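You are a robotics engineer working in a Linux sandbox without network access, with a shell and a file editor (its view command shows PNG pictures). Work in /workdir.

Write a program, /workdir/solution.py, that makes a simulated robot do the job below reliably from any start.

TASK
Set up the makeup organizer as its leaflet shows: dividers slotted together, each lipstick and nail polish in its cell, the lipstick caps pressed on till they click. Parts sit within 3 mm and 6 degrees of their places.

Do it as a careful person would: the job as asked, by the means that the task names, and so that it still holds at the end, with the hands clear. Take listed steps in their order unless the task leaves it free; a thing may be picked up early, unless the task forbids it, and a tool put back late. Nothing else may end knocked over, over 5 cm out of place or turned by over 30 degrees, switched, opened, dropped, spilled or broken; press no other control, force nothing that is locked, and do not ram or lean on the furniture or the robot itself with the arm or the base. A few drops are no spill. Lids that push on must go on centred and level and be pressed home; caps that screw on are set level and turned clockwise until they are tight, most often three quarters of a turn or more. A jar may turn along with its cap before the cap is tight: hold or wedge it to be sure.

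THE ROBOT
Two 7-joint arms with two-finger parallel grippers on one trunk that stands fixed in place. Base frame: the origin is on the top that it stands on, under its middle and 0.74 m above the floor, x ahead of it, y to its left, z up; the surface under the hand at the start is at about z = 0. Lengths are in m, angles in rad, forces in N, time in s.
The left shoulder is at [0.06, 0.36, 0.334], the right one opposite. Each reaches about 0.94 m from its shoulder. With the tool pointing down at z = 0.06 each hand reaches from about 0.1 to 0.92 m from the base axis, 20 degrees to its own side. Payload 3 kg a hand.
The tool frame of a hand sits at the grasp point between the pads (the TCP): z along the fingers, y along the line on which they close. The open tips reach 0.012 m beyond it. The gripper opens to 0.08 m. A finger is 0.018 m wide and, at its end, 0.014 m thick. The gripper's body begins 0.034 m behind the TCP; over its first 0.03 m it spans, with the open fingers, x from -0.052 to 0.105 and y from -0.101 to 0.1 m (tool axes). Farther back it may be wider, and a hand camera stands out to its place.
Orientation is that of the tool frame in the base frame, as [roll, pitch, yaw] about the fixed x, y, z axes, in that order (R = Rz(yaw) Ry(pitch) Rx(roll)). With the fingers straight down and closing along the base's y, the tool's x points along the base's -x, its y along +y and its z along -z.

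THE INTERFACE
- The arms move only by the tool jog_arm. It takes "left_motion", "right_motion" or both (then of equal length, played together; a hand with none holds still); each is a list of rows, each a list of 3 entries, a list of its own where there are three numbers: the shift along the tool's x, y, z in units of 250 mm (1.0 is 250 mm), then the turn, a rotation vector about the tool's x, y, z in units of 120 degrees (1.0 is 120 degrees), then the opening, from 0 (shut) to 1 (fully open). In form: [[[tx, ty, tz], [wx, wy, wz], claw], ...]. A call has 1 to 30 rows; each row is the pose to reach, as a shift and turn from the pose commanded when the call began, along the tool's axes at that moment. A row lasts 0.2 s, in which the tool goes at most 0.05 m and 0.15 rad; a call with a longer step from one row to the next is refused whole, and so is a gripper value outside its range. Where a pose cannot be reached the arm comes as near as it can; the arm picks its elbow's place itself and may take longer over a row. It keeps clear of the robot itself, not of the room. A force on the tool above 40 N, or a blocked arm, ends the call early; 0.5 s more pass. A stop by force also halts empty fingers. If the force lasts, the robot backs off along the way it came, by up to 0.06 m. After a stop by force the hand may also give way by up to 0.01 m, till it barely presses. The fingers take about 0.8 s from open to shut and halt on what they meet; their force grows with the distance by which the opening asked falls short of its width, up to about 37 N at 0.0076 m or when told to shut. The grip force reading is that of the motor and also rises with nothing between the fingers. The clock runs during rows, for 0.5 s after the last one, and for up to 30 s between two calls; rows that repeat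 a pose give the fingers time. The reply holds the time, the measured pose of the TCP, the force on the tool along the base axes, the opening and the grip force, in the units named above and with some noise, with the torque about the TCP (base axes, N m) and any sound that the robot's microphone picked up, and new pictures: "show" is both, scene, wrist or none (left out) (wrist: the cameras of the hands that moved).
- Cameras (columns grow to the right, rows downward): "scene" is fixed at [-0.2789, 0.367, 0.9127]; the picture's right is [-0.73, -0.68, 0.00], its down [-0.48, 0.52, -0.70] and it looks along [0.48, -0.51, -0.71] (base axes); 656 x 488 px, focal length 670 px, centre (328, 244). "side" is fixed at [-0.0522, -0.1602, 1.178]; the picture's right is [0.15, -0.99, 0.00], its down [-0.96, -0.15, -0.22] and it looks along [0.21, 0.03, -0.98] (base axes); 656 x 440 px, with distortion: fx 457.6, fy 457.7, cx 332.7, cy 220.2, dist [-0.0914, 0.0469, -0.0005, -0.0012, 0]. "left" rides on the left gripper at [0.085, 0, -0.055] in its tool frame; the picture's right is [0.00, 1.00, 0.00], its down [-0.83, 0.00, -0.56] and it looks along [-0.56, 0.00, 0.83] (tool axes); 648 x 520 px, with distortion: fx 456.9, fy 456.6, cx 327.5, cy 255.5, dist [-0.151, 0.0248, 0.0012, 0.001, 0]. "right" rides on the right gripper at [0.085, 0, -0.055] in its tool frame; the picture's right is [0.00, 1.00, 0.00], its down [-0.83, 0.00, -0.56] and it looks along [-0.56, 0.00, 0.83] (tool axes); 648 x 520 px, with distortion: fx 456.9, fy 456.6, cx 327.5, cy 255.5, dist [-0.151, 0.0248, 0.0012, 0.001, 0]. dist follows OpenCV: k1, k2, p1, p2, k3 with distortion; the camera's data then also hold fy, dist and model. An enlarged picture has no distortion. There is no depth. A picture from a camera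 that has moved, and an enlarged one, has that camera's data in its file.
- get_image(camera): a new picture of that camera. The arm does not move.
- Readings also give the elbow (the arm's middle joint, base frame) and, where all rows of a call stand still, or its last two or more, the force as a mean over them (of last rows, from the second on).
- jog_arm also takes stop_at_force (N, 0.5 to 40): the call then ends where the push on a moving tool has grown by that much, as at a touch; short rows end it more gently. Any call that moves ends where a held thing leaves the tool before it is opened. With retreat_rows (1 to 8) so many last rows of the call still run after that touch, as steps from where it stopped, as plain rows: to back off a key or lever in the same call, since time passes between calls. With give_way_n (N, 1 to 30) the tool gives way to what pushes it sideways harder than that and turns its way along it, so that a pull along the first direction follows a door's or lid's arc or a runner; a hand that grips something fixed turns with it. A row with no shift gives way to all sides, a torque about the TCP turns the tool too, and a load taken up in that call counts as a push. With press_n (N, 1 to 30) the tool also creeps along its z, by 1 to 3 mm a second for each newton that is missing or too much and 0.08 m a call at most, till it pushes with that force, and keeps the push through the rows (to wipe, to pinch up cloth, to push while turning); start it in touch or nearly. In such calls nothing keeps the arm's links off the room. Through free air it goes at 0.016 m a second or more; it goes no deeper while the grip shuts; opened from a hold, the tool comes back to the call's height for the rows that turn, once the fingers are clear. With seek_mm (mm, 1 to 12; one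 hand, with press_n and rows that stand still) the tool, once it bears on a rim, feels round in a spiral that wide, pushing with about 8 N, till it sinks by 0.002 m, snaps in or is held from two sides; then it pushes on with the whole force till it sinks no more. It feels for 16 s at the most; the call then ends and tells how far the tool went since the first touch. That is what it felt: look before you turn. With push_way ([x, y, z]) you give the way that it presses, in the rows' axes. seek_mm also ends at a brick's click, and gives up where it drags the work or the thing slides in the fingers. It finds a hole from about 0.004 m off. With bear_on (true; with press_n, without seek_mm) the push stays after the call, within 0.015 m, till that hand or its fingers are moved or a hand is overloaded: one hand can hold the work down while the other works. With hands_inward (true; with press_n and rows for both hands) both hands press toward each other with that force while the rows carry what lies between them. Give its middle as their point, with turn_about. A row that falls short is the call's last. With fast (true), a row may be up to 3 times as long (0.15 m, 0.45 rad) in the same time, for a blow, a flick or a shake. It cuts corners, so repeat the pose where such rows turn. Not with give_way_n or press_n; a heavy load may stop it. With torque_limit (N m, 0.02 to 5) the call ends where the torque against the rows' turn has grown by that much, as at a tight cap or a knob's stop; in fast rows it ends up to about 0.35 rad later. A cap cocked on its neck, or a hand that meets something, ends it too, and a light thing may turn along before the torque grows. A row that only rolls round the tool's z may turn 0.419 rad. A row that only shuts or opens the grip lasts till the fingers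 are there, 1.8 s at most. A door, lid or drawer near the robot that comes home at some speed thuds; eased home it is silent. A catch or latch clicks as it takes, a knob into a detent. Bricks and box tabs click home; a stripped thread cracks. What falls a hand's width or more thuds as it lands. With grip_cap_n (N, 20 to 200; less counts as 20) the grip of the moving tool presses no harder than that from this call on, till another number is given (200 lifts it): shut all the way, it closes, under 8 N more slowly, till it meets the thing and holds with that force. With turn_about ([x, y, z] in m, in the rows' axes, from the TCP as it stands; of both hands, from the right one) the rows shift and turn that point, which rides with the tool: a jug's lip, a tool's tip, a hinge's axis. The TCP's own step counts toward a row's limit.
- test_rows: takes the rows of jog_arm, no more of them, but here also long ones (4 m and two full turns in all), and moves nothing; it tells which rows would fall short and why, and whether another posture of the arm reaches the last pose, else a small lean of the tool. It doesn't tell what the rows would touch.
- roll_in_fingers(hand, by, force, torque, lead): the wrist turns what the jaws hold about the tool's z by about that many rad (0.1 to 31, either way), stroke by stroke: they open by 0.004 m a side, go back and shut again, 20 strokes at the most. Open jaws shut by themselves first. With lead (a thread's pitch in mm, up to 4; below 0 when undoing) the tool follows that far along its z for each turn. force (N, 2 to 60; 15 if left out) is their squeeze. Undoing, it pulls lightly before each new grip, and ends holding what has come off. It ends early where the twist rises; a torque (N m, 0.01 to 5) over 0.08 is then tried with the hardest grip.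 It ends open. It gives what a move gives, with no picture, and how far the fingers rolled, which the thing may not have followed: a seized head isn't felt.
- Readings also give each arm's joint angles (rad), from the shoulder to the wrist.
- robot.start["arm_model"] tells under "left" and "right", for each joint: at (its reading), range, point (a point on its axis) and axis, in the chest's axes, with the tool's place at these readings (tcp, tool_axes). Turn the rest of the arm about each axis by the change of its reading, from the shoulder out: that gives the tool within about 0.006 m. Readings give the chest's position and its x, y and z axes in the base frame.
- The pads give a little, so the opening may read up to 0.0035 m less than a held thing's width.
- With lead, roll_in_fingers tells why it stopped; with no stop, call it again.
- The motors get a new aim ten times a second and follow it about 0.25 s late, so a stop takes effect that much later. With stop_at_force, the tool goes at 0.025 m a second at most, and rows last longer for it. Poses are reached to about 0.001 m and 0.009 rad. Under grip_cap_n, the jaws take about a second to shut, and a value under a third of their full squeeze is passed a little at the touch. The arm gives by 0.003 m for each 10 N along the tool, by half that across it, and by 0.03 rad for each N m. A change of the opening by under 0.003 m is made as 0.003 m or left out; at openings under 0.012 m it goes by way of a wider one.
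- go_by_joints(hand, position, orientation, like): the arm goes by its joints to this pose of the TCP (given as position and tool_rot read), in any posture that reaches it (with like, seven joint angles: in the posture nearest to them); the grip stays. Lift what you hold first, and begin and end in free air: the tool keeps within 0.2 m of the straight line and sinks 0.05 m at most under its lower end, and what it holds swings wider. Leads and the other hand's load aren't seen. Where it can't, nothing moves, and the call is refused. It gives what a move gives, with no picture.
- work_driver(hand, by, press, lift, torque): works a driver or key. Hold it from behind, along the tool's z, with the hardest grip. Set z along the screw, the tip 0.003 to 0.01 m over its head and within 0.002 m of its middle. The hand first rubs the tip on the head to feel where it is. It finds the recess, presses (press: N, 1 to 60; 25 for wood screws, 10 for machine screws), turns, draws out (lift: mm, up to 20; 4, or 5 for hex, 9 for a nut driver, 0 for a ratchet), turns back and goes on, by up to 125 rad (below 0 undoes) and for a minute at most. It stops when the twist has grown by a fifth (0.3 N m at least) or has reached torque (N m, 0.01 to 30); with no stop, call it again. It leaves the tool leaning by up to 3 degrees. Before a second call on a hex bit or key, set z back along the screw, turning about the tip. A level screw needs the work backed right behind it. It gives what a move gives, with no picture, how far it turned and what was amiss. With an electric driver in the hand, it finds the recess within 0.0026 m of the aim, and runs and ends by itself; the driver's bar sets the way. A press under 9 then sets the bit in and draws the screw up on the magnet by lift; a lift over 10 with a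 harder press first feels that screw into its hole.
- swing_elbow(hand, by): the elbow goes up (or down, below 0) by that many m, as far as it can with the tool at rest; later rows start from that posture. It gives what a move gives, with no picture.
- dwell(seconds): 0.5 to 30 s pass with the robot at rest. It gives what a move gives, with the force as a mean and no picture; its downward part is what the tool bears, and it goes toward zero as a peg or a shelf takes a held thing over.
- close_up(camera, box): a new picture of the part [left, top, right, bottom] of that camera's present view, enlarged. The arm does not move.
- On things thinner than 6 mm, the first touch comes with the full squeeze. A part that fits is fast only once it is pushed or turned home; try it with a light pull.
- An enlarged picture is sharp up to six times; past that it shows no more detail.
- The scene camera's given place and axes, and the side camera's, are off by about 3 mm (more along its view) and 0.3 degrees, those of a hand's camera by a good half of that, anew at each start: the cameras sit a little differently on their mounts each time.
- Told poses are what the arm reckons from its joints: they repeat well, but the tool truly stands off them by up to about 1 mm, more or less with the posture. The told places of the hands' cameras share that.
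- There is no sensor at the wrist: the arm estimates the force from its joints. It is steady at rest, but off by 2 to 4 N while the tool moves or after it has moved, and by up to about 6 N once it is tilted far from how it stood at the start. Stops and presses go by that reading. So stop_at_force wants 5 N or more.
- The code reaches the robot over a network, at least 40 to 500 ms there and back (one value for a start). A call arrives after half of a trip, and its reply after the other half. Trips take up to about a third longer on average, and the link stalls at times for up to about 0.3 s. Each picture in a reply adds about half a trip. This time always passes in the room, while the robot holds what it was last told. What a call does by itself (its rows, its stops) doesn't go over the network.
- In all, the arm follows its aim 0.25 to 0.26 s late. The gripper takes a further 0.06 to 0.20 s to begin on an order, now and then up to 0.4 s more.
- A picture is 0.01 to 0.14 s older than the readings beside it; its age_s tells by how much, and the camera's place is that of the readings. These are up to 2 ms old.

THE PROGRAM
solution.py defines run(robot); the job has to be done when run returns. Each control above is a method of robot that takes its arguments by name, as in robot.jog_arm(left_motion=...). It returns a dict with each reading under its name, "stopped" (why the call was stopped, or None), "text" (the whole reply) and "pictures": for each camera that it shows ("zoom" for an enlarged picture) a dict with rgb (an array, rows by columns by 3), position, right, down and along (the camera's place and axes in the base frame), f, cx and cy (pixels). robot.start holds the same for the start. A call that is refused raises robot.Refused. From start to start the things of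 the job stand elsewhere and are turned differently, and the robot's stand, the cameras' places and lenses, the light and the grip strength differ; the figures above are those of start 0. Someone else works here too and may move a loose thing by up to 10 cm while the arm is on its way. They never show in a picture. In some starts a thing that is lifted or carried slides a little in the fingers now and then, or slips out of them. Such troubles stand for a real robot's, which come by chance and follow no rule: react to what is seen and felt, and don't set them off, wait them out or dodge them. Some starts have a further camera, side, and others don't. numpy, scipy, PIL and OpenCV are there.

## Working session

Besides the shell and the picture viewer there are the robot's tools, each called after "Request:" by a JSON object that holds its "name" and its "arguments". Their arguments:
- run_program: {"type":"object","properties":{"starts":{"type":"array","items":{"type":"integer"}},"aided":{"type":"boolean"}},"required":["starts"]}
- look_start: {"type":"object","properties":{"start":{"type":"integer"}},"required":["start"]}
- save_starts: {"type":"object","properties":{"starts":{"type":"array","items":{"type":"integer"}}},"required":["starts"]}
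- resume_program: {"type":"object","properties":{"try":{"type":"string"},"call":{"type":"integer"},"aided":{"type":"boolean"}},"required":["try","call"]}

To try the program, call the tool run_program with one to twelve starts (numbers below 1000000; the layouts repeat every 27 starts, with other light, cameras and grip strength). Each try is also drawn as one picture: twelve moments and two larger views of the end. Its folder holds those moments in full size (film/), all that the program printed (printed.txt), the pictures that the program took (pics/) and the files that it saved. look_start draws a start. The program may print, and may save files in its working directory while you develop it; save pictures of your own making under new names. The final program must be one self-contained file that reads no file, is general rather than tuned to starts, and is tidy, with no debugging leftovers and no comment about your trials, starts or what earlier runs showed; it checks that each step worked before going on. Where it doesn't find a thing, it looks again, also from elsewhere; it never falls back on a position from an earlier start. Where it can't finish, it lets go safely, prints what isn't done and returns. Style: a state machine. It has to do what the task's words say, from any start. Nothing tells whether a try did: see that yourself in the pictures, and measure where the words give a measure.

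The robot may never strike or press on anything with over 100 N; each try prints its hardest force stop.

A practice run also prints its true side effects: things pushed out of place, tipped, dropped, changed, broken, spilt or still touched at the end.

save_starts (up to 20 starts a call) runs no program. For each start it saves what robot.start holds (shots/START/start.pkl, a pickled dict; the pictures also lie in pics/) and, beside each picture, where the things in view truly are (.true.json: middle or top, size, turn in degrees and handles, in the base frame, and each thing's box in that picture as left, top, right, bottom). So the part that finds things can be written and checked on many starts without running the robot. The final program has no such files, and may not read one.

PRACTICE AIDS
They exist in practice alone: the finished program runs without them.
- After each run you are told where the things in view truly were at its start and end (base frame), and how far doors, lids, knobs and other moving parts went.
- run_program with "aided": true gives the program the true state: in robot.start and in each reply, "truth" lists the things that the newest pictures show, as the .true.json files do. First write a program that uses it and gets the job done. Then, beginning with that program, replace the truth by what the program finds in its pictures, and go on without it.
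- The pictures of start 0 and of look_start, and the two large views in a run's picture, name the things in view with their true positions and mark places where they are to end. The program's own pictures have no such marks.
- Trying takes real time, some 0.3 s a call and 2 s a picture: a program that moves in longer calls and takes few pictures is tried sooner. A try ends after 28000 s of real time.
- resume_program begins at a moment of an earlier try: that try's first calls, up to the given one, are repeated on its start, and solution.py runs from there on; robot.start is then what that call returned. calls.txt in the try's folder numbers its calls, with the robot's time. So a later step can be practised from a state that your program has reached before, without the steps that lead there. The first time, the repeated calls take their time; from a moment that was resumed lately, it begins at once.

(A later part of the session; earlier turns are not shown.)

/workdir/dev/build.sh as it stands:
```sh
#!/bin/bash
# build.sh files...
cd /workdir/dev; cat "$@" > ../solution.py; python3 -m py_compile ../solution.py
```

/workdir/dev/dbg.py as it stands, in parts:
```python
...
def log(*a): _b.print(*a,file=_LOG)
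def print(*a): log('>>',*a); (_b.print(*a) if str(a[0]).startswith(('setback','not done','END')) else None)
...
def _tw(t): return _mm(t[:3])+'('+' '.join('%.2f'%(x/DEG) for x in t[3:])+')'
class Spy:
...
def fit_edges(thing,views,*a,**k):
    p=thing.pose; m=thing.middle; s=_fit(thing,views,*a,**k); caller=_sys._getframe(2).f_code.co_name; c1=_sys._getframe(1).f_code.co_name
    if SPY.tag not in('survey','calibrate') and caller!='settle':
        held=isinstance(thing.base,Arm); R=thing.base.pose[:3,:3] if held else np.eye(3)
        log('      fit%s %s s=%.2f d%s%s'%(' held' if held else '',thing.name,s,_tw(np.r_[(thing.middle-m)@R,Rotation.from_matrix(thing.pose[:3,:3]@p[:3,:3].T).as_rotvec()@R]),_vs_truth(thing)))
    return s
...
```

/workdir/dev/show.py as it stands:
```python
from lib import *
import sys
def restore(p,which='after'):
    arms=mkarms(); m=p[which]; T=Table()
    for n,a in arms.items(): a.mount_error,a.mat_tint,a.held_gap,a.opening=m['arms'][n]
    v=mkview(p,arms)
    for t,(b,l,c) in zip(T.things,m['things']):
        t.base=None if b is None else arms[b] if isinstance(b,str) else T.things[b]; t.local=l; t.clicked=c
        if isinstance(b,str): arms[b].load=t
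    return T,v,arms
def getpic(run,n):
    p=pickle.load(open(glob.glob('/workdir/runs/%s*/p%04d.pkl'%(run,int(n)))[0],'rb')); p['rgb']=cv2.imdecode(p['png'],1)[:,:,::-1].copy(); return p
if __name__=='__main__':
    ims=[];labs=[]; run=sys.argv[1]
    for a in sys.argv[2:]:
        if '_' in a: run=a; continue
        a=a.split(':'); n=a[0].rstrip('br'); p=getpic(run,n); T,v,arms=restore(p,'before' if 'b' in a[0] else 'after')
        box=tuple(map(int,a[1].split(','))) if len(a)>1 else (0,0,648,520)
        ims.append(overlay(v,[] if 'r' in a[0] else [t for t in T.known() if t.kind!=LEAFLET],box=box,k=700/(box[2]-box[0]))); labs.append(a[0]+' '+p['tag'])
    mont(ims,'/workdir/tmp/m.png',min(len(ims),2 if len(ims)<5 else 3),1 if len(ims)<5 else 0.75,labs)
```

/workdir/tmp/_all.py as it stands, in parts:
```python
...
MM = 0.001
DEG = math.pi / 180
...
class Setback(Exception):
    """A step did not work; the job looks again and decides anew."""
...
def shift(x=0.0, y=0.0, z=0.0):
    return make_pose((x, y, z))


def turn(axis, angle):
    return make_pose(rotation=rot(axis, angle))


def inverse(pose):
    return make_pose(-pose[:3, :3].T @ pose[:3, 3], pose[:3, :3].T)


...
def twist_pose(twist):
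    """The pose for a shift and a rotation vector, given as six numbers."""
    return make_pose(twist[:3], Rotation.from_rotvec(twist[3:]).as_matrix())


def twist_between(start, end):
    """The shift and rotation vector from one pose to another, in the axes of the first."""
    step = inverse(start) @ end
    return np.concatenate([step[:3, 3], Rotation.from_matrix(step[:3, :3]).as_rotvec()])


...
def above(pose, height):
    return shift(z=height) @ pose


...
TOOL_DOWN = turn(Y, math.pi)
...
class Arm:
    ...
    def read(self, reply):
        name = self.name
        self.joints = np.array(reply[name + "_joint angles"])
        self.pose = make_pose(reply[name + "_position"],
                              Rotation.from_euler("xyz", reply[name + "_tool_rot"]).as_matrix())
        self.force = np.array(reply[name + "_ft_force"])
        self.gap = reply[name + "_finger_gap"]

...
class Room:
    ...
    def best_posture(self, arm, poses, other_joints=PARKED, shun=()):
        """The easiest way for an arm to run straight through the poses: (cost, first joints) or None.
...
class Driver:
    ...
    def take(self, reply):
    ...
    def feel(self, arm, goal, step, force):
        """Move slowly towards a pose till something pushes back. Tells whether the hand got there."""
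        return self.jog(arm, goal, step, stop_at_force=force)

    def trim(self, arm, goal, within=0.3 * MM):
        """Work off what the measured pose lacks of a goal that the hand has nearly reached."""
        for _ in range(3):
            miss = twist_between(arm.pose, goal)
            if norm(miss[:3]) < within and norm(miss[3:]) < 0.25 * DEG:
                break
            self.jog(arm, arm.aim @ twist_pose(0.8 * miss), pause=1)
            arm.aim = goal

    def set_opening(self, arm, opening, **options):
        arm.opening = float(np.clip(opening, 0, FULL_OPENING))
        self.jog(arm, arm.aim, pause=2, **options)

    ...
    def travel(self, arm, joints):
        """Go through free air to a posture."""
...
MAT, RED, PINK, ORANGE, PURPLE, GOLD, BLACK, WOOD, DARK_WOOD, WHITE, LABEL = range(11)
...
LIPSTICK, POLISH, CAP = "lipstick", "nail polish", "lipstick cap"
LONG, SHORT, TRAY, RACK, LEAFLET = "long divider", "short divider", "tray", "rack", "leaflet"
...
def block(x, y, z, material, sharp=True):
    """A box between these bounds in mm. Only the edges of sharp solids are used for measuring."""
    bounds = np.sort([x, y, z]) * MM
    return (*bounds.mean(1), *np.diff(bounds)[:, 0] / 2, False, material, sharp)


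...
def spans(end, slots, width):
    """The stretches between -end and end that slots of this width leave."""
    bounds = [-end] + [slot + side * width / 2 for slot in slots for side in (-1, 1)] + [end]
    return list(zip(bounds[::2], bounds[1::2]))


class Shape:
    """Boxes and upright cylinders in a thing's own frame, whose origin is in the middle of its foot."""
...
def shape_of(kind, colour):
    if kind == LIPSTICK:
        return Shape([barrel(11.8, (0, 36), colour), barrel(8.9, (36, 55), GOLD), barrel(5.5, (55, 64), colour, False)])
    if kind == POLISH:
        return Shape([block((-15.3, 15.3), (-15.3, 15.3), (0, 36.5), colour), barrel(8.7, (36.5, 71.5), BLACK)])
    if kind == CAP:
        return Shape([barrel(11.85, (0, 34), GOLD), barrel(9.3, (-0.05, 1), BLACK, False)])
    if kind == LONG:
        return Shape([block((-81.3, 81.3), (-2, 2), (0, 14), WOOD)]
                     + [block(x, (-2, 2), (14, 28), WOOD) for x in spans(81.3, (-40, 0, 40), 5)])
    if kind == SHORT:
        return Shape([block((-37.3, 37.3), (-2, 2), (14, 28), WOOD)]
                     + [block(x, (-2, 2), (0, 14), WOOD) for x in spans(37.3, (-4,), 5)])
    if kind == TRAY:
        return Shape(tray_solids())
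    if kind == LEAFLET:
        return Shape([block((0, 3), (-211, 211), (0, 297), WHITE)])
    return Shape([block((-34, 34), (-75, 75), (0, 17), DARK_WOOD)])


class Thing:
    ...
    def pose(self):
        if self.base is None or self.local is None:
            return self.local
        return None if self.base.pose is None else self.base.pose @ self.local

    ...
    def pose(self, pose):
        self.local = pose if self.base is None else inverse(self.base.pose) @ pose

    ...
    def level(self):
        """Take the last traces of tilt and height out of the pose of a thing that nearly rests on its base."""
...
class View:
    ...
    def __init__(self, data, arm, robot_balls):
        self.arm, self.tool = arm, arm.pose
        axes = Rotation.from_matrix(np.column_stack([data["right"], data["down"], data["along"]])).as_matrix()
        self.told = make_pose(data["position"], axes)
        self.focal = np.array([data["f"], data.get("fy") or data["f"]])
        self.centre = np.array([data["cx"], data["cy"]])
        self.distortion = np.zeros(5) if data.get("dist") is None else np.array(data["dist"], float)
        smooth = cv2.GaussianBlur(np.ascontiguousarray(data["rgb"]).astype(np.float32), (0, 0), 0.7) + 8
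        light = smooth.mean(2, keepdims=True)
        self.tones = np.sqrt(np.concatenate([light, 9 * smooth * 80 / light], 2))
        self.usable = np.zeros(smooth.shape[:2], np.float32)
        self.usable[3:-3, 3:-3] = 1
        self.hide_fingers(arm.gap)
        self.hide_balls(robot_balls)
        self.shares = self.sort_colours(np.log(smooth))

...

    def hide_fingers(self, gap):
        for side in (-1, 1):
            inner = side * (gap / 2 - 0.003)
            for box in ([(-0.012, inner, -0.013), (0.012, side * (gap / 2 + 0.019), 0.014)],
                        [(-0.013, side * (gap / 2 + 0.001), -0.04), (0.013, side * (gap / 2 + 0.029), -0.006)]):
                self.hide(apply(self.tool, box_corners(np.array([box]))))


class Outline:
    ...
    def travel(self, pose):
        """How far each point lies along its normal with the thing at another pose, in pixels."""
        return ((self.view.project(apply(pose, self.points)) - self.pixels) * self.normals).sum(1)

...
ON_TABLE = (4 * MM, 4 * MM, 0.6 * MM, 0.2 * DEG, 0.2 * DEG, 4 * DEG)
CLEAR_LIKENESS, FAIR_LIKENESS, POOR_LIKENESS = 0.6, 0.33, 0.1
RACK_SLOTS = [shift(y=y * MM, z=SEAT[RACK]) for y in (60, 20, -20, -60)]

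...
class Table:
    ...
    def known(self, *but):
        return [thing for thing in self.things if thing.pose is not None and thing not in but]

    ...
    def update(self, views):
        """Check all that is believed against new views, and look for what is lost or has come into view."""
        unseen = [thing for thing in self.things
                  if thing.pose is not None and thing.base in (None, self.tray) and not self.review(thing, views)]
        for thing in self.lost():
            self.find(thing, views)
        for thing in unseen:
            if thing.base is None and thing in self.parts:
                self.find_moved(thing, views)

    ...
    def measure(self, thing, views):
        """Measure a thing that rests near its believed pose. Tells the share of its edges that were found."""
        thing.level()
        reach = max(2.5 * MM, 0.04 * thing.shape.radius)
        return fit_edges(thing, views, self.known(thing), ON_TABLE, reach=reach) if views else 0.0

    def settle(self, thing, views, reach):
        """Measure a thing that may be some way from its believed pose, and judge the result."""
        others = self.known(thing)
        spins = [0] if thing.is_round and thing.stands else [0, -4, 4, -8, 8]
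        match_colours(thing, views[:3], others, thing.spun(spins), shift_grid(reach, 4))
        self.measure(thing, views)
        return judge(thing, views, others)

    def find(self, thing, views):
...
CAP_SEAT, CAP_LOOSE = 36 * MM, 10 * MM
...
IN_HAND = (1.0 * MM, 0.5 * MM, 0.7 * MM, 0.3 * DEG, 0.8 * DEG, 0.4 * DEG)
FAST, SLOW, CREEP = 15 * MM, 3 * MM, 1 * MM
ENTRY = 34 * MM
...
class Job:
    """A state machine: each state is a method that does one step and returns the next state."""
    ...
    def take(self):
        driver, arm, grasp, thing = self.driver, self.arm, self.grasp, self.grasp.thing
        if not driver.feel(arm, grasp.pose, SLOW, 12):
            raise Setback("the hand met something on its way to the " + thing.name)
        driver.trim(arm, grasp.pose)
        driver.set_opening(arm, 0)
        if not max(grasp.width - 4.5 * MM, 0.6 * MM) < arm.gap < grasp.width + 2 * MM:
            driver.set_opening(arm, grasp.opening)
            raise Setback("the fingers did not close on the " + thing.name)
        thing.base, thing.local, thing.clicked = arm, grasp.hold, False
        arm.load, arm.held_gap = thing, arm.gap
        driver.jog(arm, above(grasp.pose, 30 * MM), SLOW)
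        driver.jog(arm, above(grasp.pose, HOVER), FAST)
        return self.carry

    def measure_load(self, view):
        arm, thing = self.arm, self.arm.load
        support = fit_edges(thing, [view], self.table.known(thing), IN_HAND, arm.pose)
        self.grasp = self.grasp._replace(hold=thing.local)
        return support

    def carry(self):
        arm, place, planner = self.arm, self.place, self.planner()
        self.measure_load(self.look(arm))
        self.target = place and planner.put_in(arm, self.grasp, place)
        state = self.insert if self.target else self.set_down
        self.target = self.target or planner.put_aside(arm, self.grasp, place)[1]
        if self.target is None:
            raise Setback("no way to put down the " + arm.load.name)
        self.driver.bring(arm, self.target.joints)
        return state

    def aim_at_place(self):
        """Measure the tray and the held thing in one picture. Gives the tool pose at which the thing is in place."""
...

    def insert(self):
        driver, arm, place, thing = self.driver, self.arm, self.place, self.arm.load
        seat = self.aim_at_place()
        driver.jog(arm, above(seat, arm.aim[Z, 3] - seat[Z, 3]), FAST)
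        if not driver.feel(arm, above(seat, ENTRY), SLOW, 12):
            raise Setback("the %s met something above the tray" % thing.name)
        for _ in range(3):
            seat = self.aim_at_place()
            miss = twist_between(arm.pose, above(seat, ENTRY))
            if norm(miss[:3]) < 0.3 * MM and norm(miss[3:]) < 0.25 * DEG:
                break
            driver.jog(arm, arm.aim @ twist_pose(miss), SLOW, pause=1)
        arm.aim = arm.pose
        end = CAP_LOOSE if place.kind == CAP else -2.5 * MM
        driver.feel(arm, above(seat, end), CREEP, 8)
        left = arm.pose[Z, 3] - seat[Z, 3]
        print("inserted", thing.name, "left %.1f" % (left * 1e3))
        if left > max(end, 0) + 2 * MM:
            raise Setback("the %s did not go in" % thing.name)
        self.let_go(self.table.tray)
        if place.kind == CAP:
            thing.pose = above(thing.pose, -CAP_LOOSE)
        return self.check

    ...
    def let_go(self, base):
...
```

View /workdir/tmp/m.png

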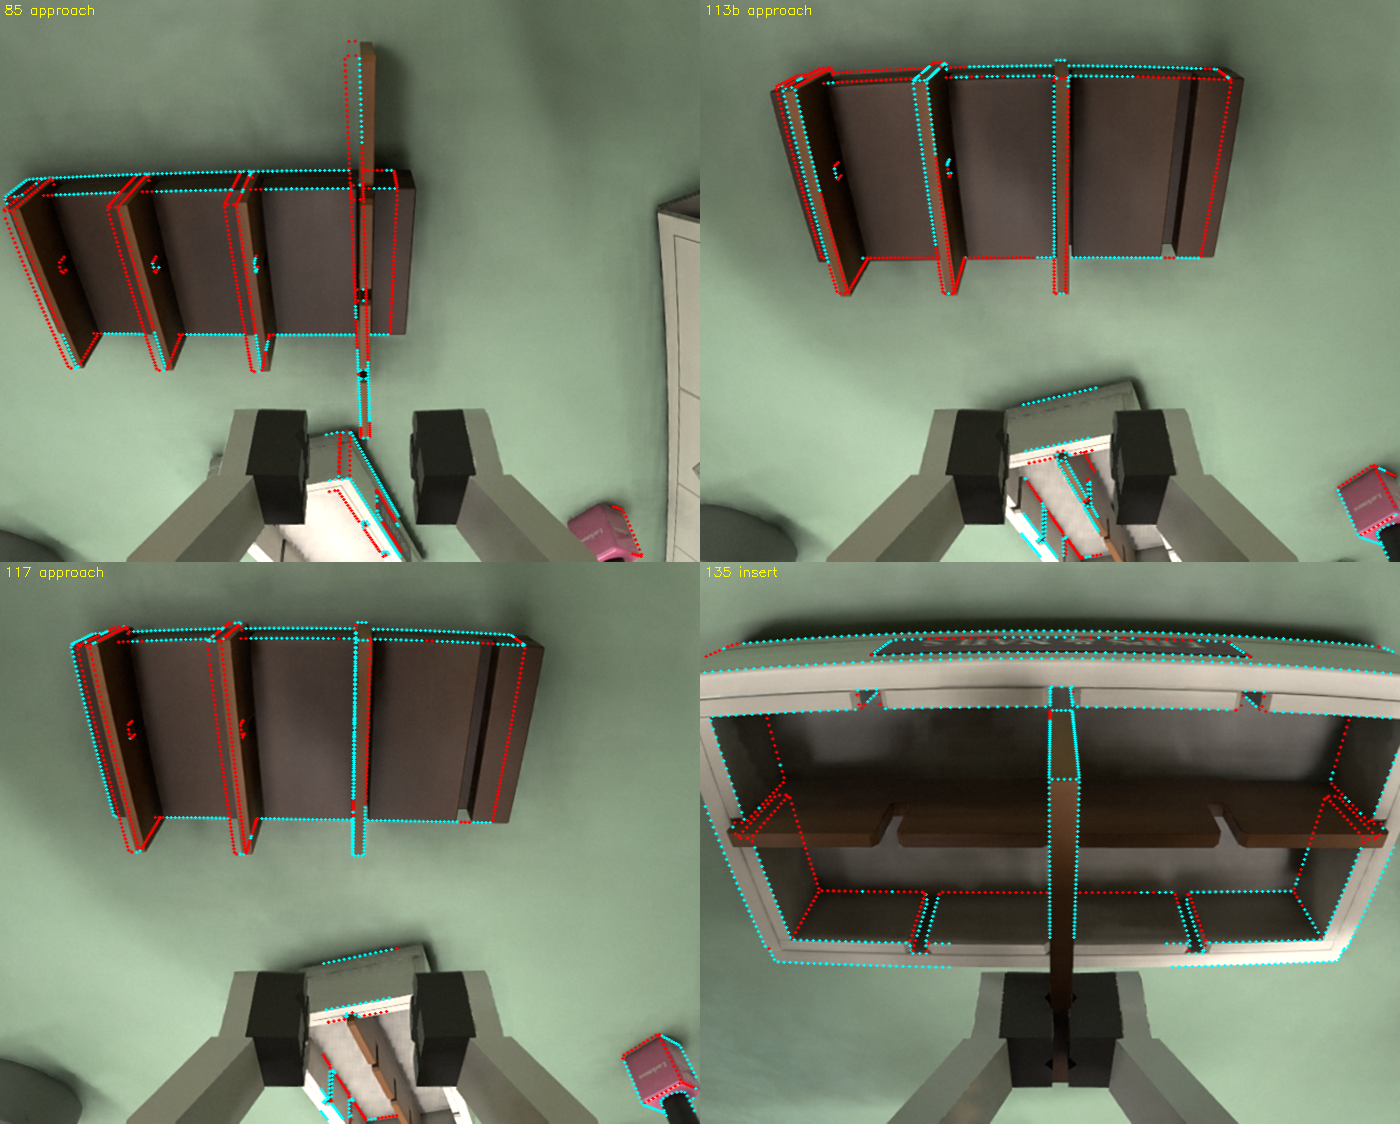

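```bash
cd /workdir/dev; grep -n "stopped in\|inserted\|held short" ../runs/010_start2/log.txt | sed -n '4,26p' | cut -c1-125; sed -n '136,139p' ../runs/010_start2/calls.txt | cut -c1-300; tail -8 ../runs/010_start2/printed.txt | cut -c1-300; python3 show.py 010_start2 135r:220,60,430,270 140r:220,60,430,270
```

```text
110:      fit held short divider s=0.82 d[-0.3 -0.2 -0.0](0.14 -0.00 -0.01) vs truth [-0.6 0.0 -0.6]
114:      fit held short divider s=0.83 d[0.0 0.1 0.1](0.08 -0.11 0.06) vs truth [-0.7 -0.1 -0.5]
118:      fit held short divider s=0.83 d[0.0 -0.2 -0.0](0.07 -0.01 -0.02) vs truth [-0.6 0.1 -0.5]
120:    #137 219.2 jog l p[280.7 -41.5 59.6] F[-0.5, 0.4, -0.8] gap 3.1/34 stopped in row 18 (left hand): the force on the to
121:>> inserted short divider left 19.8
128:      fit held short divider s=0.82 d[0.1 0.2 0.3](0.01 0.11 -0.05) vs truth [-0.4 -0.6 -0.5]
132:      fit held short divider s=0.79 d[-0.0 -0.0 -0.1](-0.05 0.25 0.01) vs truth [-0.6 -0.5 -0.7]
137:      fit held short divider s=0.83 d[0.0 -0.2 0.1](0.08 -0.18 -0.03) vs truth [-0.8 -0.4 -0.4]
141:      fit held short divider s=0.82 d[-0.0 -0.0 0.1](0.01 -0.11 0.04) vs truth [-0.8 -0.3 -0.3]
145:      fit held short divider s=0.82 d[-0.1 0.1 -0.1](-0.00 0.07 0.06) vs truth [-1.3 -0.2 -0.1]
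148:    #152 241.3 jog l p[280.3 -41.5 54.2] F[0.5, 1.1, -0.6] gap 3.4/34 stopped in row 8 (left hand): the force on the tool
149:>> inserted short divider left 14.1
156:      fit held short divider s=0.75 d[-0.2 0.3 -0.9](0.07 0.59 -0.12) vs truth [-1.4 0.2 -2.1]
160:      fit held short divider s=0.78 d[0.2 -0.1 -0.8](0.05 0.72 -0.11) vs truth [-1.4 0.1 -1.1]
165:      fit held short divider s=0.73 d[0.2 -0.1 -0.5](-0.15 0.41 0.17) vs truth [-1.4 -0.6 -1.2]
169:      fit held short divider s=0.75 d[0.2 -0.1 -0.4](-0.05 0.39 0.05) vs truth [-1.3 -0.4 -0.8]
173:      fit held short divider s=0.73 d[-0.0 0.4 -0.3](0.03 0.26 0.04) vs truth [-1.6 -0.7 -0.3]
176:    #167 264.2 jog l p[280.9 -41.5 47.7] F[0.5, 0.3, -0.9] gap 3.4/34 stopped in row 12 (left hand): the force on the too
177:>> inserted short divider left 9.9
184:      fit held short divider s=0.65 d[-0.1 0.0 -0.9](-0.02 0.79 -0.11) vs truth [-2.6 -0.4 -2.9]
188:      fit held short divider s=0.71 d[-0.4 0.1 -1.5](-0.04 1.26 -0.28) vs truth [-2.6 0.1 -0.7]
193:      fit held short divider s=0.66 d[0.0 0.0 -1.6](-0.04 1.08 -0.04) vs truth [-2.4 -0.2 1.3]
197:      fit held short divider s=0.70 d[0.3 0.0 -1.1](-0.06 0.82 0.00) vs truth [-2.2 -0.5 2.1]
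136 214.8 s jog_arm
137 219.2 s jog_arm
138 221.8 s jog_arm
139 223.3 s jog_arm
setback: the short divider did not go in
setback: the short divider did not go in
setback: the short divider did not go in
setback: the short divider did not go in
setback: the short divider did not go in
setback: the short divider did not go in
END stopped by dev hook
END t=326 real=334 setbacks=6
```

View /workdir/tmp/m.png

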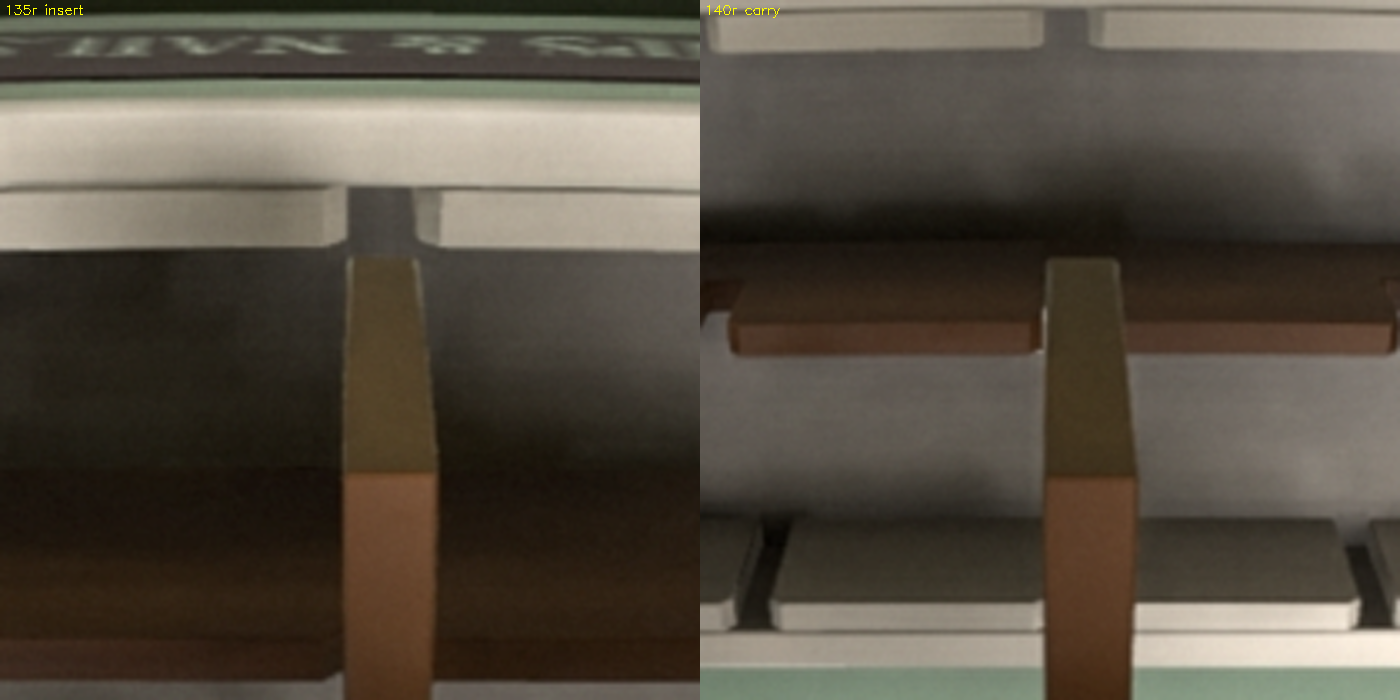

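```bash
cd /workdir/dev; cat > exp4.py <<'E'
def run(robot):
    global SPY
    SPY=Spy(robot); job=SPY.job=Job(SPY); d=job.driver; SPY.tag='survey'
    job.table.leaflet.pose=shift(0.55,0,0)@turn(Y,30*DEG)
    arm=d.arms[0]; T=shift(0.33,0.0,0.2)@turn(Z,0.3)@TOOL_DOWN
    d.travel(arm,job.room.best_posture(arm,[T])[1])
    def mv(tw,n=1,pause=0,**o):
        tw=np.array(tw,float)*np.repeat([MM,DEG],3); goal=arm.aim@twist_pose(tw)
        rows=d.rows(arm,[tw*min(k/n,1) for k in range(1,n+pause+1)])
        d.take(SPY.jog_arm(left_motion=rows,**o)); arm.aim=goal
        return _tw(twist_between(goal,arm.pose))
    log('start',_tw(twist_between(arm.aim,arm.pose)))
    for k in range(2): log('still',mv([0]*6))
    for s in (0.3,0.3,0.3,0.3,0.3,-0.3,-0.3,-0.3,-0.6,-0.6,0.9,-0.9,1.2,-1.2,2,-2,3,-3,6,-6): log('x',s,mv([s,0,0,0,0,0]))
    for s in (0.5,0.5,-0.5,-0.5,3,-3,6,-6): log('y',s,mv([0,s,0,0,0,0]))
    for s in (0.5,0.5,-0.5,-0.5,3,-3,6,-6): log('z',s,mv([0,0,s,0,0,0]))
    for k in range(3):
        d.take(SPY.dwell(seconds=1)); log('dwell',_tw(twist_between(arm.aim,arm.pose)))
    for s in (0.2,0.2,0.2,0.2,-0.4,-0.4,1,-1,3,-3): log('ry',s,mv([0,0,0,0,s,0]))
    for s in (0.3,0.3,0.3,-0.9,3,-3): log('rz',s,mv([0,0,0,0,0,s]))
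    for k in range(6): log('z5 creep',mv([0,0,5,0,0,0],5,stop_at_force=10))
    for k in range(3): log('z-10 slow',mv([0,0,-10,0,0,0],3,2))
    for k in range(3): log('z10 one row',mv([0,0,10,0,0,0],1,3))
    print('END')
E
./build.sh src/*.py dbg.py exp4.py; cat > t16.py <<'E'
from show import *
S=[restore(getpic('010_start2',n)) for n in (85,113,115,117)]
def trial(L,W,H,G):
    tot=[]
    for T,v,arms in S:
        r=T.rack; p=r.pose; r.shape=Shape([block((-W/2,W/2),(-L/2,L/2),(0,8),DARK_WOOD)]+[block((-W/2,W/2),y,(8,H),DARK_WOOD) for y in spans(L/2,(-60,-20,20,60),G)])
        best=0
        for dy in (-3,0,3):
            r.pose=p@shift(y=dy*MM); best=max(best,fit_edges(r,[v],T.known(r),ON_TABLE))
        tot.append(best); r.pose=p
    return np.mean(tot)
x=[156,68,17,6]
for it in range(2):
  for i,steps in enumerate([(-2,-1,0,1,2,3),(-2,-1,0,1,2),(-2,-1,0,1),(-1,-.5,0,.5,1)]):
    sc=[trial(*[a+(s if j==i else 0) for j,a in enumerate(x)]) for s in steps]; x[i]+=steps[int(np.argmax(sc))]; print(i,np.round(sc,2),x)
E
python3 t16.py
```

```text
0 [0.77 0.83 0.82 0.8  0.71 0.66] [155, 68, 17, 6]
1 [0.75 0.83 0.83 0.72 0.71] [155, 67, 17, 6]
2 [0.76 0.82 0.83 0.83] [155, 67, 17, 6]
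3 [0.76 0.8  0.83 0.81 0.76] [155, 67, 17, 6]
0 [0.75 0.8  0.83 0.82 0.76 0.67] [155, 67, 17, 6]
1 [0.72 0.75 0.83 0.83 0.72] [155, 67, 17, 6]
2 [0.76 0.82 0.83 0.83] [155, 67, 17, 6]
3 [0.76 0.8  0.83 0.81 0.76] [155, 67, 17, 6]
```

Request:
{"name": "run_program", "arguments": {"starts": [2], "aided": true}}

```text
start 2: the program ran to its end; ended at 75 s after 71 calls; force stops 0; side effects: none; picture: runs/011_start2/film.png
truly, at the start (base frame, m): makeup organizer middle [0.299, -0.044, 0.017], turned 81.0 degrees; long divider middle [0.416, 0.136, 0.022], turned -118.0 degrees; short divider middle [0.38, 0.155, 0.022], turned -118.0 degrees; short divider middle [0.345, 0.173, 0.022], turned -118.0 degrees; short divider middle [0.309, 0.192, 0.022], turned -118.0 degrees; red lipstick middle [0.377, -0.434, 0.033], turned -173.0 degrees; red nail polish middle [0.287, -0.362, 0.036], turned 64.0 degrees; pink lipstick middle [0.152, -0.227, 0.033], turned -91.0 degrees; pink nail polish middle [0.461, -0.145, 0.036], turned -63.0 degrees; orange lipstick middle [0.382, -0.584, 0.033], turned 165.0 degrees; orange nail polish middle [0.627, -0.397, 0.036], turned -27.0 degrees; purple lipstick middle [0.141, -0.465, 0.033], turned -19.0 degrees; purple nail polish middle [0.237, -0.191, 0.036], turned -138.0 degrees; lipstick cap middle [0.266, -0.424, 0.012], turned -74.0 degrees; lipstick cap middle [0.273, -0.571, 0.012], turned 143.0 degrees; lipstick cap middle [0.421, -0.283, 0.012], turned -141.0 degrees
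truly, at the end (base frame, m): makeup organizer middle [0.299, -0.044, 0.017], turned 81.0 degrees; long divider middle [0.416, 0.136, 0.022], turned -118.0 degrees; short divider middle [0.38, 0.155, 0.022], turned -118.0 degrees; short divider middle [0.345, 0.173, 0.022], turned -118.0 degrees; short divider middle [0.309, 0.192, 0.022], turned -118.0 degrees; red lipstick middle [0.377, -0.434, 0.033], turned -173.0 degrees; red nail polish middle [0.287, -0.362, 0.036], turned 64.0 degrees; pink lipstick middle [0.152, -0.227, 0.033], turned -91.0 degrees; pink nail polish middle [0.461, -0.145, 0.036], turned -63.0 degrees; orange lipstick middle [0.382, -0.584, 0.033], turned 165.0 degrees; orange nail polish middle [0.627, -0.397, 0.036], turned -27.0 degrees; purple lipstick middle [0.141, -0.465, 0.033], turned -19.0 degrees; purple nail polish middle [0.237, -0.191, 0.036], turned -138.0 degrees; lipstick cap middle [0.266, -0.424, 0.012], turned -74.0 degrees; lipstick cap middle [0.273, -0.571, 0.012], turned 143.0 degrees; lipstick cap middle [0.421, -0.283, 0.012], turned -141.0 degrees
END
```

```bash
cd /workdir/runs; cat 011_start2/log.txt | paste - - | cut -c1-150
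```

```text
start [0.0 0.3 -0.0](0.38 -0.11 0.08)	still [-0.1 0.3 -0.0](0.21 0.00 0.20)
still [-0.1 0.3 -0.0](0.32 0.00 0.20)	x 0.3 [-0.4 0.2 -0.0](0.32 0.00 0.20)
x 0.3 [-0.7 0.2 -0.0](0.32 0.00 0.20)	x 0.3 [0.4 0.2 -0.1](0.32 0.00 0.20)
x 0.3 [0.1 0.3 -0.1](0.32 0.00 0.20)	x 0.3 [-0.2 0.3 -0.1](0.32 0.00 0.20)
x -0.3 [0.1 0.3 -0.1](0.32 0.00 0.20)	x -0.3 [0.4 0.3 -0.1](0.32 0.00 0.20)
x -0.3 [0.7 0.2 -0.1](0.32 0.00 0.20)	x -0.6 [-0.3 0.0 -0.0](0.21 0.00 0.20)
x -0.6 [0.4 0.0 -0.0](0.32 0.00 0.20)	x 0.9 [-0.5 0.0 -0.0](0.32 0.00 0.20)
x -0.9 [0.4 0.0 -0.0](0.32 0.00 0.20)	x 1.2 [-0.8 0.0 -0.0](0.32 0.00 0.20)
x -1.2 [0.4 0.0 -0.0](0.32 0.00 0.20)	x 2 [-0.3 0.4 -0.0](0.32 0.00 0.20)
x -2 [0.1 0.0 -0.1](0.21 0.00 0.20)	x 3 [0.4 0.2 -0.1](0.32 0.00 0.20)
x -3 [0.1 0.2 -0.0](0.21 0.00 0.20)	x 6 [-0.3 -0.2 0.4](0.32 0.00 0.20)
x -6 [0.1 0.5 -0.1](0.32 0.00 0.20)	y 0.5 [0.5 -0.0 -0.0](0.32 0.00 0.20)
y 0.5 [-0.6 0.1 -0.0](0.32 0.00 0.20)	y -0.5 [0.4 -0.1 0.2](0.21 0.00 0.20)
y -0.5 [0.3 0.4 0.2](0.32 0.00 0.20)	y 3 [0.3 0.4 -0.0](0.32 0.00 0.20)
y -3 [0.4 0.3 0.2](0.21 0.00 0.20)	y 6 [-0.1 0.2 0.3](0.32 0.00 0.20)
y -6 [0.2 -0.3 0.1](0.21 0.00 0.20)	z 0.5 [-0.0 -0.1 -0.5](0.32 0.00 0.20)
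z 0.5 [-0.2 -0.1 0.1](0.32 0.00 0.20)	z -0.5 [-0.2 -0.1 0.5](0.32 0.00 0.20)
z -0.5 [0.1 0.0 -0.1](0.32 0.00 0.20)	z 3 [-0.2 -0.4 -0.6](0.32 0.00 0.20)
z -3 [-0.3 -0.1 0.1](0.21 0.00 0.20)	z 6 [-0.2 -0.1 -0.2](0.21 0.00 0.20)
z -6 [-0.4 0.1 0.5](0.32 0.00 0.20)	dwell [-0.3 0.0 0.6](0.32 0.00 0.20)
dwell [-0.3 0.0 0.6](0.32 0.00 0.20)	dwell [-0.3 0.0 0.6](0.32 0.00 0.20)
ry 0.2 [-0.4 0.0 0.6](0.32 -0.20 0.20)	ry 0.2 [-0.4 -0.0 0.7](-0.09 -0.11 0.20)
ry 0.2 [-0.4 -0.1 0.6](-0.09 -0.31 0.19)	ry 0.2 [-0.4 -0.0 0.1](0.32 -0.11 0.20)
ry -0.4 [-0.2 -0.0 0.2](-0.09 -0.11 0.20)	ry -0.4 [-0.3 -0.1 0.2](-0.09 0.29 0.20)
ry 1 [-0.4 -0.1 0.2](-0.09 0.09 0.20)	ry -1 [-0.1 -0.0 0.4](0.09 0.11 0.20)
ry 3 [0.2 -0.8 0.1](0.08 -0.31 0.31)	ry -3 [-0.4 0.2 0.2](0.09 0.11 0.31)
rz 0.3 [-0.5 0.3 0.2](0.09 0.11 -0.10)	rz 0.3 [-0.5 0.3 0.3](0.09 0.11 0.17)
rz 0.3 [-0.5 0.3 0.3](0.09 0.11 -0.19)	rz -0.9 [-0.4 0.3 0.3](0.09 0.11 0.20)
rz 3 [-0.5 0.3 0.3](0.09 0.11 0.00)	rz -3 [-0.4 0.2 0.4](0.09 0.11 -0.09)
z5 creep [-0.3 0.2 0.3](0.09 0.11 -0.09)	z5 creep [-0.4 -0.0 -0.2](0.09 0.11 -0.09)
z5 creep [-0.5 -0.2 0.3](0.09 0.11 -0.09)	z5 creep [-0.1 0.2 -0.2](0.09 0.11 -0.09)
z5 creep [-0.2 0.1 0.1](0.09 0.11 -0.09)	z5 creep [0.2 -0.0 -0.2](0.09 0.11 -0.09)
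z-10 slow [0.1 -0.3 0.1](0.09 0.11 -0.09)	z-10 slow [0.1 -0.1 -0.2](0.09 0.11 -0.09)
z-10 slow [-0.0 -0.1 -0.0](0.09 0.11 -0.09)	z10 one row [-0.1 -0.2 -0.0](0.09 0.11 -0.09)
z10 one row [0.0 0.2 0.3](0.09 0.11 -0.09)	z10 one row [0.1 -0.1 -0.2](0.09 0.11 -0.09)
>> END	
```

```bash
cd /workdir/dev; cat > ed.py <<'E'
def sub(f,a,b):
    f='/workdir/dev/src/'+[x for x in __import__('os').listdir('/workdir/dev/src') if x.startswith(f)][0] if len(f)==1 else f
    s=open(f).read(); assert s.count(a)==1,(f,s.count(a),a); open(f,'w').write(s.replace(a,b,1))
def cut(f,a,b,new):
    f='/workdir/dev/src/'+[x for x in __import__('os').listdir('/workdir/dev/src') if x.startswith(f)][0] if len(f)==1 else f
    s=open(f).read(); assert s.count(a)==1,(f,s.count(a),a); i=s.index(a); j=s.index(b,i+1) if b else len(s); open(f,'w').write(s[:i]+new+s[j:])
E
python3 - <<'E'
from ed import *
sub('d','''    return Shape([block((-34, 34), (-75, 75), (0, 17), DARK_WOOD)])''','''    return Shape([block((-33.7, 33.7), (-77.7, 77.7), (0, 8), DARK_WOOD)]
                 + [block((-33.7, 33.7), y, (8, 17), DARK_WOOD) for y in spans(77.7, (-60, -20, 20, 60), 6)])''')
cut('c','    def trim(','    def set_opening','')
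sub('e','''        self.hide_fingers(arm.gap)''','''        self.hide_fingers(arm.gap, 2.5 * MM if arm.load is None else 0)''')
sub('e','''    def hide_fingers(self, gap):''','''    def hide_fingers(self, gap, margin):''')
sub('e','''side * (gap / 2 - 0.003)''','''side * (gap / 2 - margin)''')
cut('f','        thing.level()\n        reach','    def settle(','''        thing.level()
        start, others, best = thing.pose, self.known(thing), (0.0, thing.pose)
        reach = max(2.5 * MM, 0.04 * thing.shape.radius)
        for x, y in ((0, 0), (0, 1), (0, -1), (1, 0), (-1, 0)) if views else ():
            thing.pose = shift(*start[:2, :2] @ (x * reach, y * reach)) @ start
            best = max(best, (fit_edges(thing, views, others, ON_TABLE, reach=reach), thing.pose), key=lambda b: b[0])
            if best[0] > SHARP_FIT:
                break
        thing.pose = best[1]
        return best[0]

''')
sub('f','''RACK_SLOTS =''','''SHARP_FIT = 0.58
RACK_SLOTS =''')
sub('f','''thing.base in (None, self.tray) and''','''thing.base is None and''')
sub('f','''            if thing.base is None and thing in self.parts:''','''            if thing in self.parts:''')
sub('h','''        driver.trim(arm, grasp.pose)
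''','')
sub('h','''        thing.base, thing.local, thing.clicked = arm, grasp.hold, False
''','''        miss = twist_between(arm.pose, grasp.pose)
        thing.base, thing.local, thing.clicked = arm, twist_pose(miss * (1, 0, 1, 0, 1, 0)) @ grasp.hold, False
        self.grasp = grasp._replace(hold=thing.local)
''')
cut('h','    def measure_load(','    def carry(','''    def measure_load(self, view):
        arm, thing = self.arm, self.arm.load
        thing.local = self.grasp.hold
        support = fit_edges(thing, [view], self.table.known(thing), IN_HAND, arm.pose)
        return support

''')
cut('h','        for _ in range(3):\n            seat = self.aim_at_place()','        self.let_go(self.table.tray)','''        seat = self.aim_at_place()
        end = CAP_LOOSE if place.kind == CAP else -2.5 * MM
        way = self.slot_entry(seat) if place.kind in (LONG, SHORT) else [above(seat, ENTRY - 3 * MM)]
        if all(driver.feel(arm, pose, CREEP, 8) for pose in way):
            driver.feel(arm, above(seat, end) if len(way) == 1 else above(way[-1], end + seat[Z, 3] - way[-1][Z, 3]), CREEP, 8)
        left = arm.pose[Z, 3] - seat[Z, 3]
        print("inserted", thing.name, "left %.1f" % (left * 1e3))
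        if left > max(end, 0) + 2.5 * MM:
            raise Setback("the %s did not go in" % thing.name)
''')
sub('h','''    def insert(self):''','''    def slot_entry(self, seat):
        """Tool poses that dip one end of a divider into its slot, lay that end against the wall, and level it."""
        thing = self.arm.load
        end = np.sign(thing.local[X, X]) * thing.shape.bounds[1, X]
        corner = seat @ thing.local @ shift(x=end)
        return [corner @ shift(x=np.sign(end) * outward * MM, z=height * MM) @ turn(Y, rise * MM / (2 * end))
                @ shift(x=-end) @ inverse(thing.local)
                for outward, height, rise in ((-1.5, 30, 8), (-1.5, 18, 8), (1.5, 18, 8), (1.5, 18, 0))]

    def insert(self):''')
E
./build.sh src/*.py dbg.py; cat > lg <<'E'
#!/bin/bash
# lg run [from] [to] : compact log
grep -v "jog [lr] p[^s]*$\|picture$" /workdir/runs/$1*/log.txt | sed -n "${2:-1},${3:-400}p" | sed 's/the force on the tool changed by as much as was asked; the commanded.*got//; s/^ *//' | cut -c1-${4:-170}
E
chmod +x lg
```

```text
(no output)
```

Request:
{"name": "run_program", "arguments": {"starts": [2], "aided": true}}

```text
start 2: the program ran to its end; ended at 352 s after 204 calls; force stops 0; side effects: mk short1 is still touched; picture: runs/012_start2/film.png
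truly, at the start (base frame, m): makeup organizer middle [0.299, -0.044, 0.017], turned 81.0 degrees; long divider middle [0.416, 0.136, 0.022], turned -118.0 degrees; short divider middle [0.38, 0.155, 0.022], turned -118.0 degrees; short divider middle [0.345, 0.173, 0.022], turned -118.0 degrees; short divider middle [0.309, 0.192, 0.022], turned -118.0 degrees; red lipstick middle [0.377, -0.434, 0.033], turned -173.0 degrees; red nail polish middle [0.287, -0.362, 0.036], turned 64.0 degrees; pink lipstick middle [0.152, -0.227, 0.033], turned -91.0 degrees; pink nail polish middle [0.461, -0.145, 0.036], turned -63.0 degrees; orange lipstick middle [0.382, -0.584, 0.033], turned 165.0 degrees; orange nail polish middle [0.627, -0.397, 0.036], turned -27.0 degrees; purple lipstick middle [0.141, -0.465, 0.033], turned -19.0 degrees; purple nail polish middle [0.237, -0.191, 0.036], turned -138.0 degrees; lipstick cap middle [0.266, -0.424, 0.012], turned -74.0 degrees; lipstick cap middle [0.273, -0.571, 0.012], turned 143.0 degrees; lipstick cap middle [0.421, -0.283, 0.012], turned -141.0 degrees
truly, at the end (base frame, m): makeup organizer middle [0.3, -0.043, 0.017], turned 82.0 degrees; long divider middle [0.304, -0.044, 0.024], turned 82.0 degrees; short divider middle [0.3, -0.044, 0.024], turned 172.0 degrees; short divider middle [0.294, -0.087, 0.051], turned 172.0 degrees; short divider middle [0.309, 0.192, 0.022], turned -118.0 degrees; red lipstick middle [0.377, -0.434, 0.033], turned -173.0 degrees; red nail polish middle [0.287, -0.362, 0.036], turned 64.0 degrees; pink lipstick middle [0.152, -0.227, 0.033], turned -91.0 degrees; pink nail polish middle [0.461, -0.145, 0.036], turned -63.0 degrees; orange lipstick middle [0.382, -0.584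, 0.033], turned 165.0 degrees; orange nail polish middle [0.627, -0.397, 0.036], turned -27.0 degrees; purple lipstick middle [0.141, -0.465, 0.033], turned -19.0 degrees; purple nail polish middle [0.237, -0.191, 0.036], turned -138.0 degrees; lipstick cap middle [0.266, -0.424, 0.012], turned -74.0 degrees; lipstick cap middle [0.273, -0.571, 0.012], turned 143.0 degrees; lipstick cap middle [0.421, -0.283, 0.012], turned -141.0 degrees
setback: the short divider did not go in
setback: the short divider did not go in
setback: the short divider did not go in
setback: the short divider did not go in
setback: the short divider did not go in
setback: the short divider did not go in
END stopped by dev hook
END t=352 real=331 setbacks=6
```

```bash
cd /workdir/dev; ./lg 012 6 75 140; ls ../runs/012_start2/p01*.pkl | xargs -n1 basename | tr '\n' ' '
```

```text
APPROACH [131s real 96s] long divider left tilt 0
fit rack s=0.81 d[-0.1 0.1 1.3](0.08 0.12 0.03)
fit rack s=0.81 d[-0.0 0.0 1.3](0.08 0.12 0.00)
fit long divider s=0.83 d[-0.2 -0.9 -0.5](-0.04 0.02 -0.08) vs truth [-1.5 -1.1 0.7]
TAKE [143s real 103s] 
CARRY [155s real 113s] 
fit held long divider s=0.84 d[-0.4 0.7 0.3](0.06 -0.60 -0.13) vs truth [-0.5 0.2 0.8]
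INSERT [160s real 119s] long divider left tilt 0
fit tray s=0.64 d[0.0 0.2 0.0](0.18 -0.05 -0.03) vs truth [-0.7 -0.1 -0.5]
fit held long divider s=0.90 d[-1.9 0.1 0.0](0.06 -0.96 -0.03) vs truth [-0.2 0.2 0.1]
fit tray s=0.62 d[0.1 -0.2 0.2](0.14 -0.03 0.01) vs truth [-0.7 -0.3 -0.3]
fit held long divider s=0.86 d[-1.9 -0.4 0.2](0.07 -0.72 0.05) vs truth [-0.1 0.2 0.1]
>> inserted long divider left -0.5
CHECK [183s real 144s] 
fit tray s=0.67 d[0.0 1.1 0.1](0.07 -0.04 0.05) vs truth [-0.6 -0.2 -0.4]
fit long divider s=0.89 d[0.2 -0.1 -0.1](0.03 0.00 -0.14) vs truth [0.4 1.0 0.3]
CHOOSE [183s real 145s] 
APPROACH [183s real 145s] short divider left tilt 0
fit rack s=0.83 d[0.2 -0.0 1.4](-0.10 0.07 -0.00)
fit rack s=0.83 d[-0.0 0.0 1.4](-0.10 0.07 -0.00)
fit short divider s=0.66 d[0.1 0.1 -0.1](-0.01 0.00 -0.09) vs truth [-0.5 -0.5 1.3]
TAKE [188s real 149s] 
CARRY [200s real 159s] 
fit held short divider s=0.90 d[-0.5 -0.2 1.1](0.19 -0.20 -0.05) vs truth [-0.8 -0.8 0.8]
INSERT [203s real 162s] short divider left tilt 0
fit tray s=0.70 d[0.2 -0.4 0.5](-0.05 -0.15 0.02) vs truth [-0.5 -0.6 0.0]
fit held short divider s=0.78 d[-0.0 0.4 0.6](-0.05 -0.57 0.07) vs truth [-0.1 0.1 1.0]
fit tray s=0.64 d[-0.1 -0.0 0.4](-0.07 -0.17 -0.01) vs truth [-0.6 -0.7 -0.1]
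fit held short divider s=0.83 d[-0.3 0.7 1.2](0.06 -0.61 0.14) vs truth [-0.2 -0.7 0.1]
>> inserted short divider left -0.0
CHECK [227s real 189s] 
fit tray s=0.70 d[0.8 -0.1 0.2](-0.04 -0.16 0.13) vs truth [-0.8 -0.8 -0.3]
fit short divider s=0.76 d[0.9 0.1 0.3](0.00 0.03 0.14) vs truth [0.9 -0.2 0.9]
CHOOSE [227s real 190s] 
APPROACH [227s real 190s] short divider right tilt 0
fit rack s=0.75 d[1.3 -2.2 1.9](0.20 0.08 0.12)
fit rack s=0.75 d[0.0 -0.0 1.9](0.19 0.08 0.00)
fit short divider s=0.82 d[-0.3 0.0 0.0](0.08 0.14 -0.20) vs truth [1.0 -2.4 2.0]
fit rack s=0.75 d[-0.2 0.2 1.9](0.08 -0.05 -0.07)
fit rack s=0.74 d[-0.0 0.0 1.9](0.08 -0.05 -0.00)
fit short divider s=0.74 d[0.4 -0.1 -0.1](-0.01 -0.00 0.25) vs truth [1.1 -2.3 1.9]
TAKE [247s real 202s] 
CARRY [259s real 211s] 
fit held short divider s=0.72 d[-0.6 -1.5 1.2](0.12 -0.62 -0.14) vs truth [1.2 -2.1 0.5]
INSERT [263s real 216s] short divider right tilt 0
fit tray s=0.70 d[1.0 -1.5 0.4](0.10 -0.04 0.21) vs truth [0.2 -2.2 -0.1]
fit held short divider s=0.61 d[1.2 1.5 0.3](-0.93 -0.96 0.03) vs truth [-2.6 3.0 1.5]
fit tray s=0.64 d[0.1 -0.2 0.4](0.02 -0.03 -0.05) vs truth [0.3 -2.4 -0.1]
fit held short divider s=0.57 d[-1.4 1.8 -0.1](-0.77 0.51 -0.39) vs truth [0.1 1.9 1.3]
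#154 272.8 jog r p[309.2 -88.9 69.2] F[-0.2, -0.5, 0.8] gap 3.1/34 stopped in row 8 (right hand): 
>> inserted short divider left 30.6
>> setback: the short divider did not go in
RECOVER [273s real 228s] 
CARRY [277s real 232s] 
fit held short divider s=0.69 d[-1.3 1.9 0.6](-0.86 -0.39 -0.09) vs truth [0.0 2.4 1.2]
INSERT [279s real 234s] short divider right tilt 0
fit tray s=0.69 d[-0.1 -0.0 0.2](0.12 -0.02 0.07) vs truth [0.2 -2.4 -0.3]
fit held short divider s=0.59 d[1.0 1.9 0.1](-0.85 -1.16 -0.14) vs truth [-2.5 2.8 1.3]
fit tray s=0.65 d[0.1 0.1 0.3](0.04 -0.05 -0.04) vs truth [0.3 -2.3 -0.2]
fit held short divider s=0.59 d[-1.6 1.9 -0.2](-0.71 0.82 -0.47) vs truth [-0.2 2.6 1.2]
#164 289.1 jog r p[307.9 -88.8 67.9] F[-1.2, -0.2, 1.2] gap 3.1/34 stopped in row 10 (right hand): 
>> inserted short divider left 29.4
>> setback: the short divider did not go in
RECOVER [289s real 247s] 
CARRY [293s real 251s] 
fit held short divider s=0.77 d[-2.3 -2.1 0.9](-0.01 -0.20 0.02) vs truth [-0.3 -2.0 1.1]
INSERT [295s real 254s] short divider right tilt 0
fit tray s=0.69 d[-0.1 0.0 0.3](0.11 -0.03 0.02) vs truth [0.1 -2.2 -0.2]
fit held short divider s=0.64 d[-1.2 1.9 -0.0](-0.85 0.87 -0.14) vs truth [-0.1 2.4 1.4]
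fit tray s=0.62 d[0.3 -0.1 0.3](0.03 -0.06 -0.01) vs truth [0.4 -2.4 -0.2]
p0106.pkl p0109.pkl p0115.pkl p0117.pkl p0120.pkl p0129.pkl p0138.pkl p0140.pkl p0146.pkl p0149.pkl p0152.pkl p0157.pkl p0159.pkl p0162.pkl p0167.pkl p0169.pkl p0172.pkl p0177.pkl p0179.pkl p0182.pkl p0187.pkl p0189.pkl p0192.pkl p0197.pkl p0199.pkl 
```

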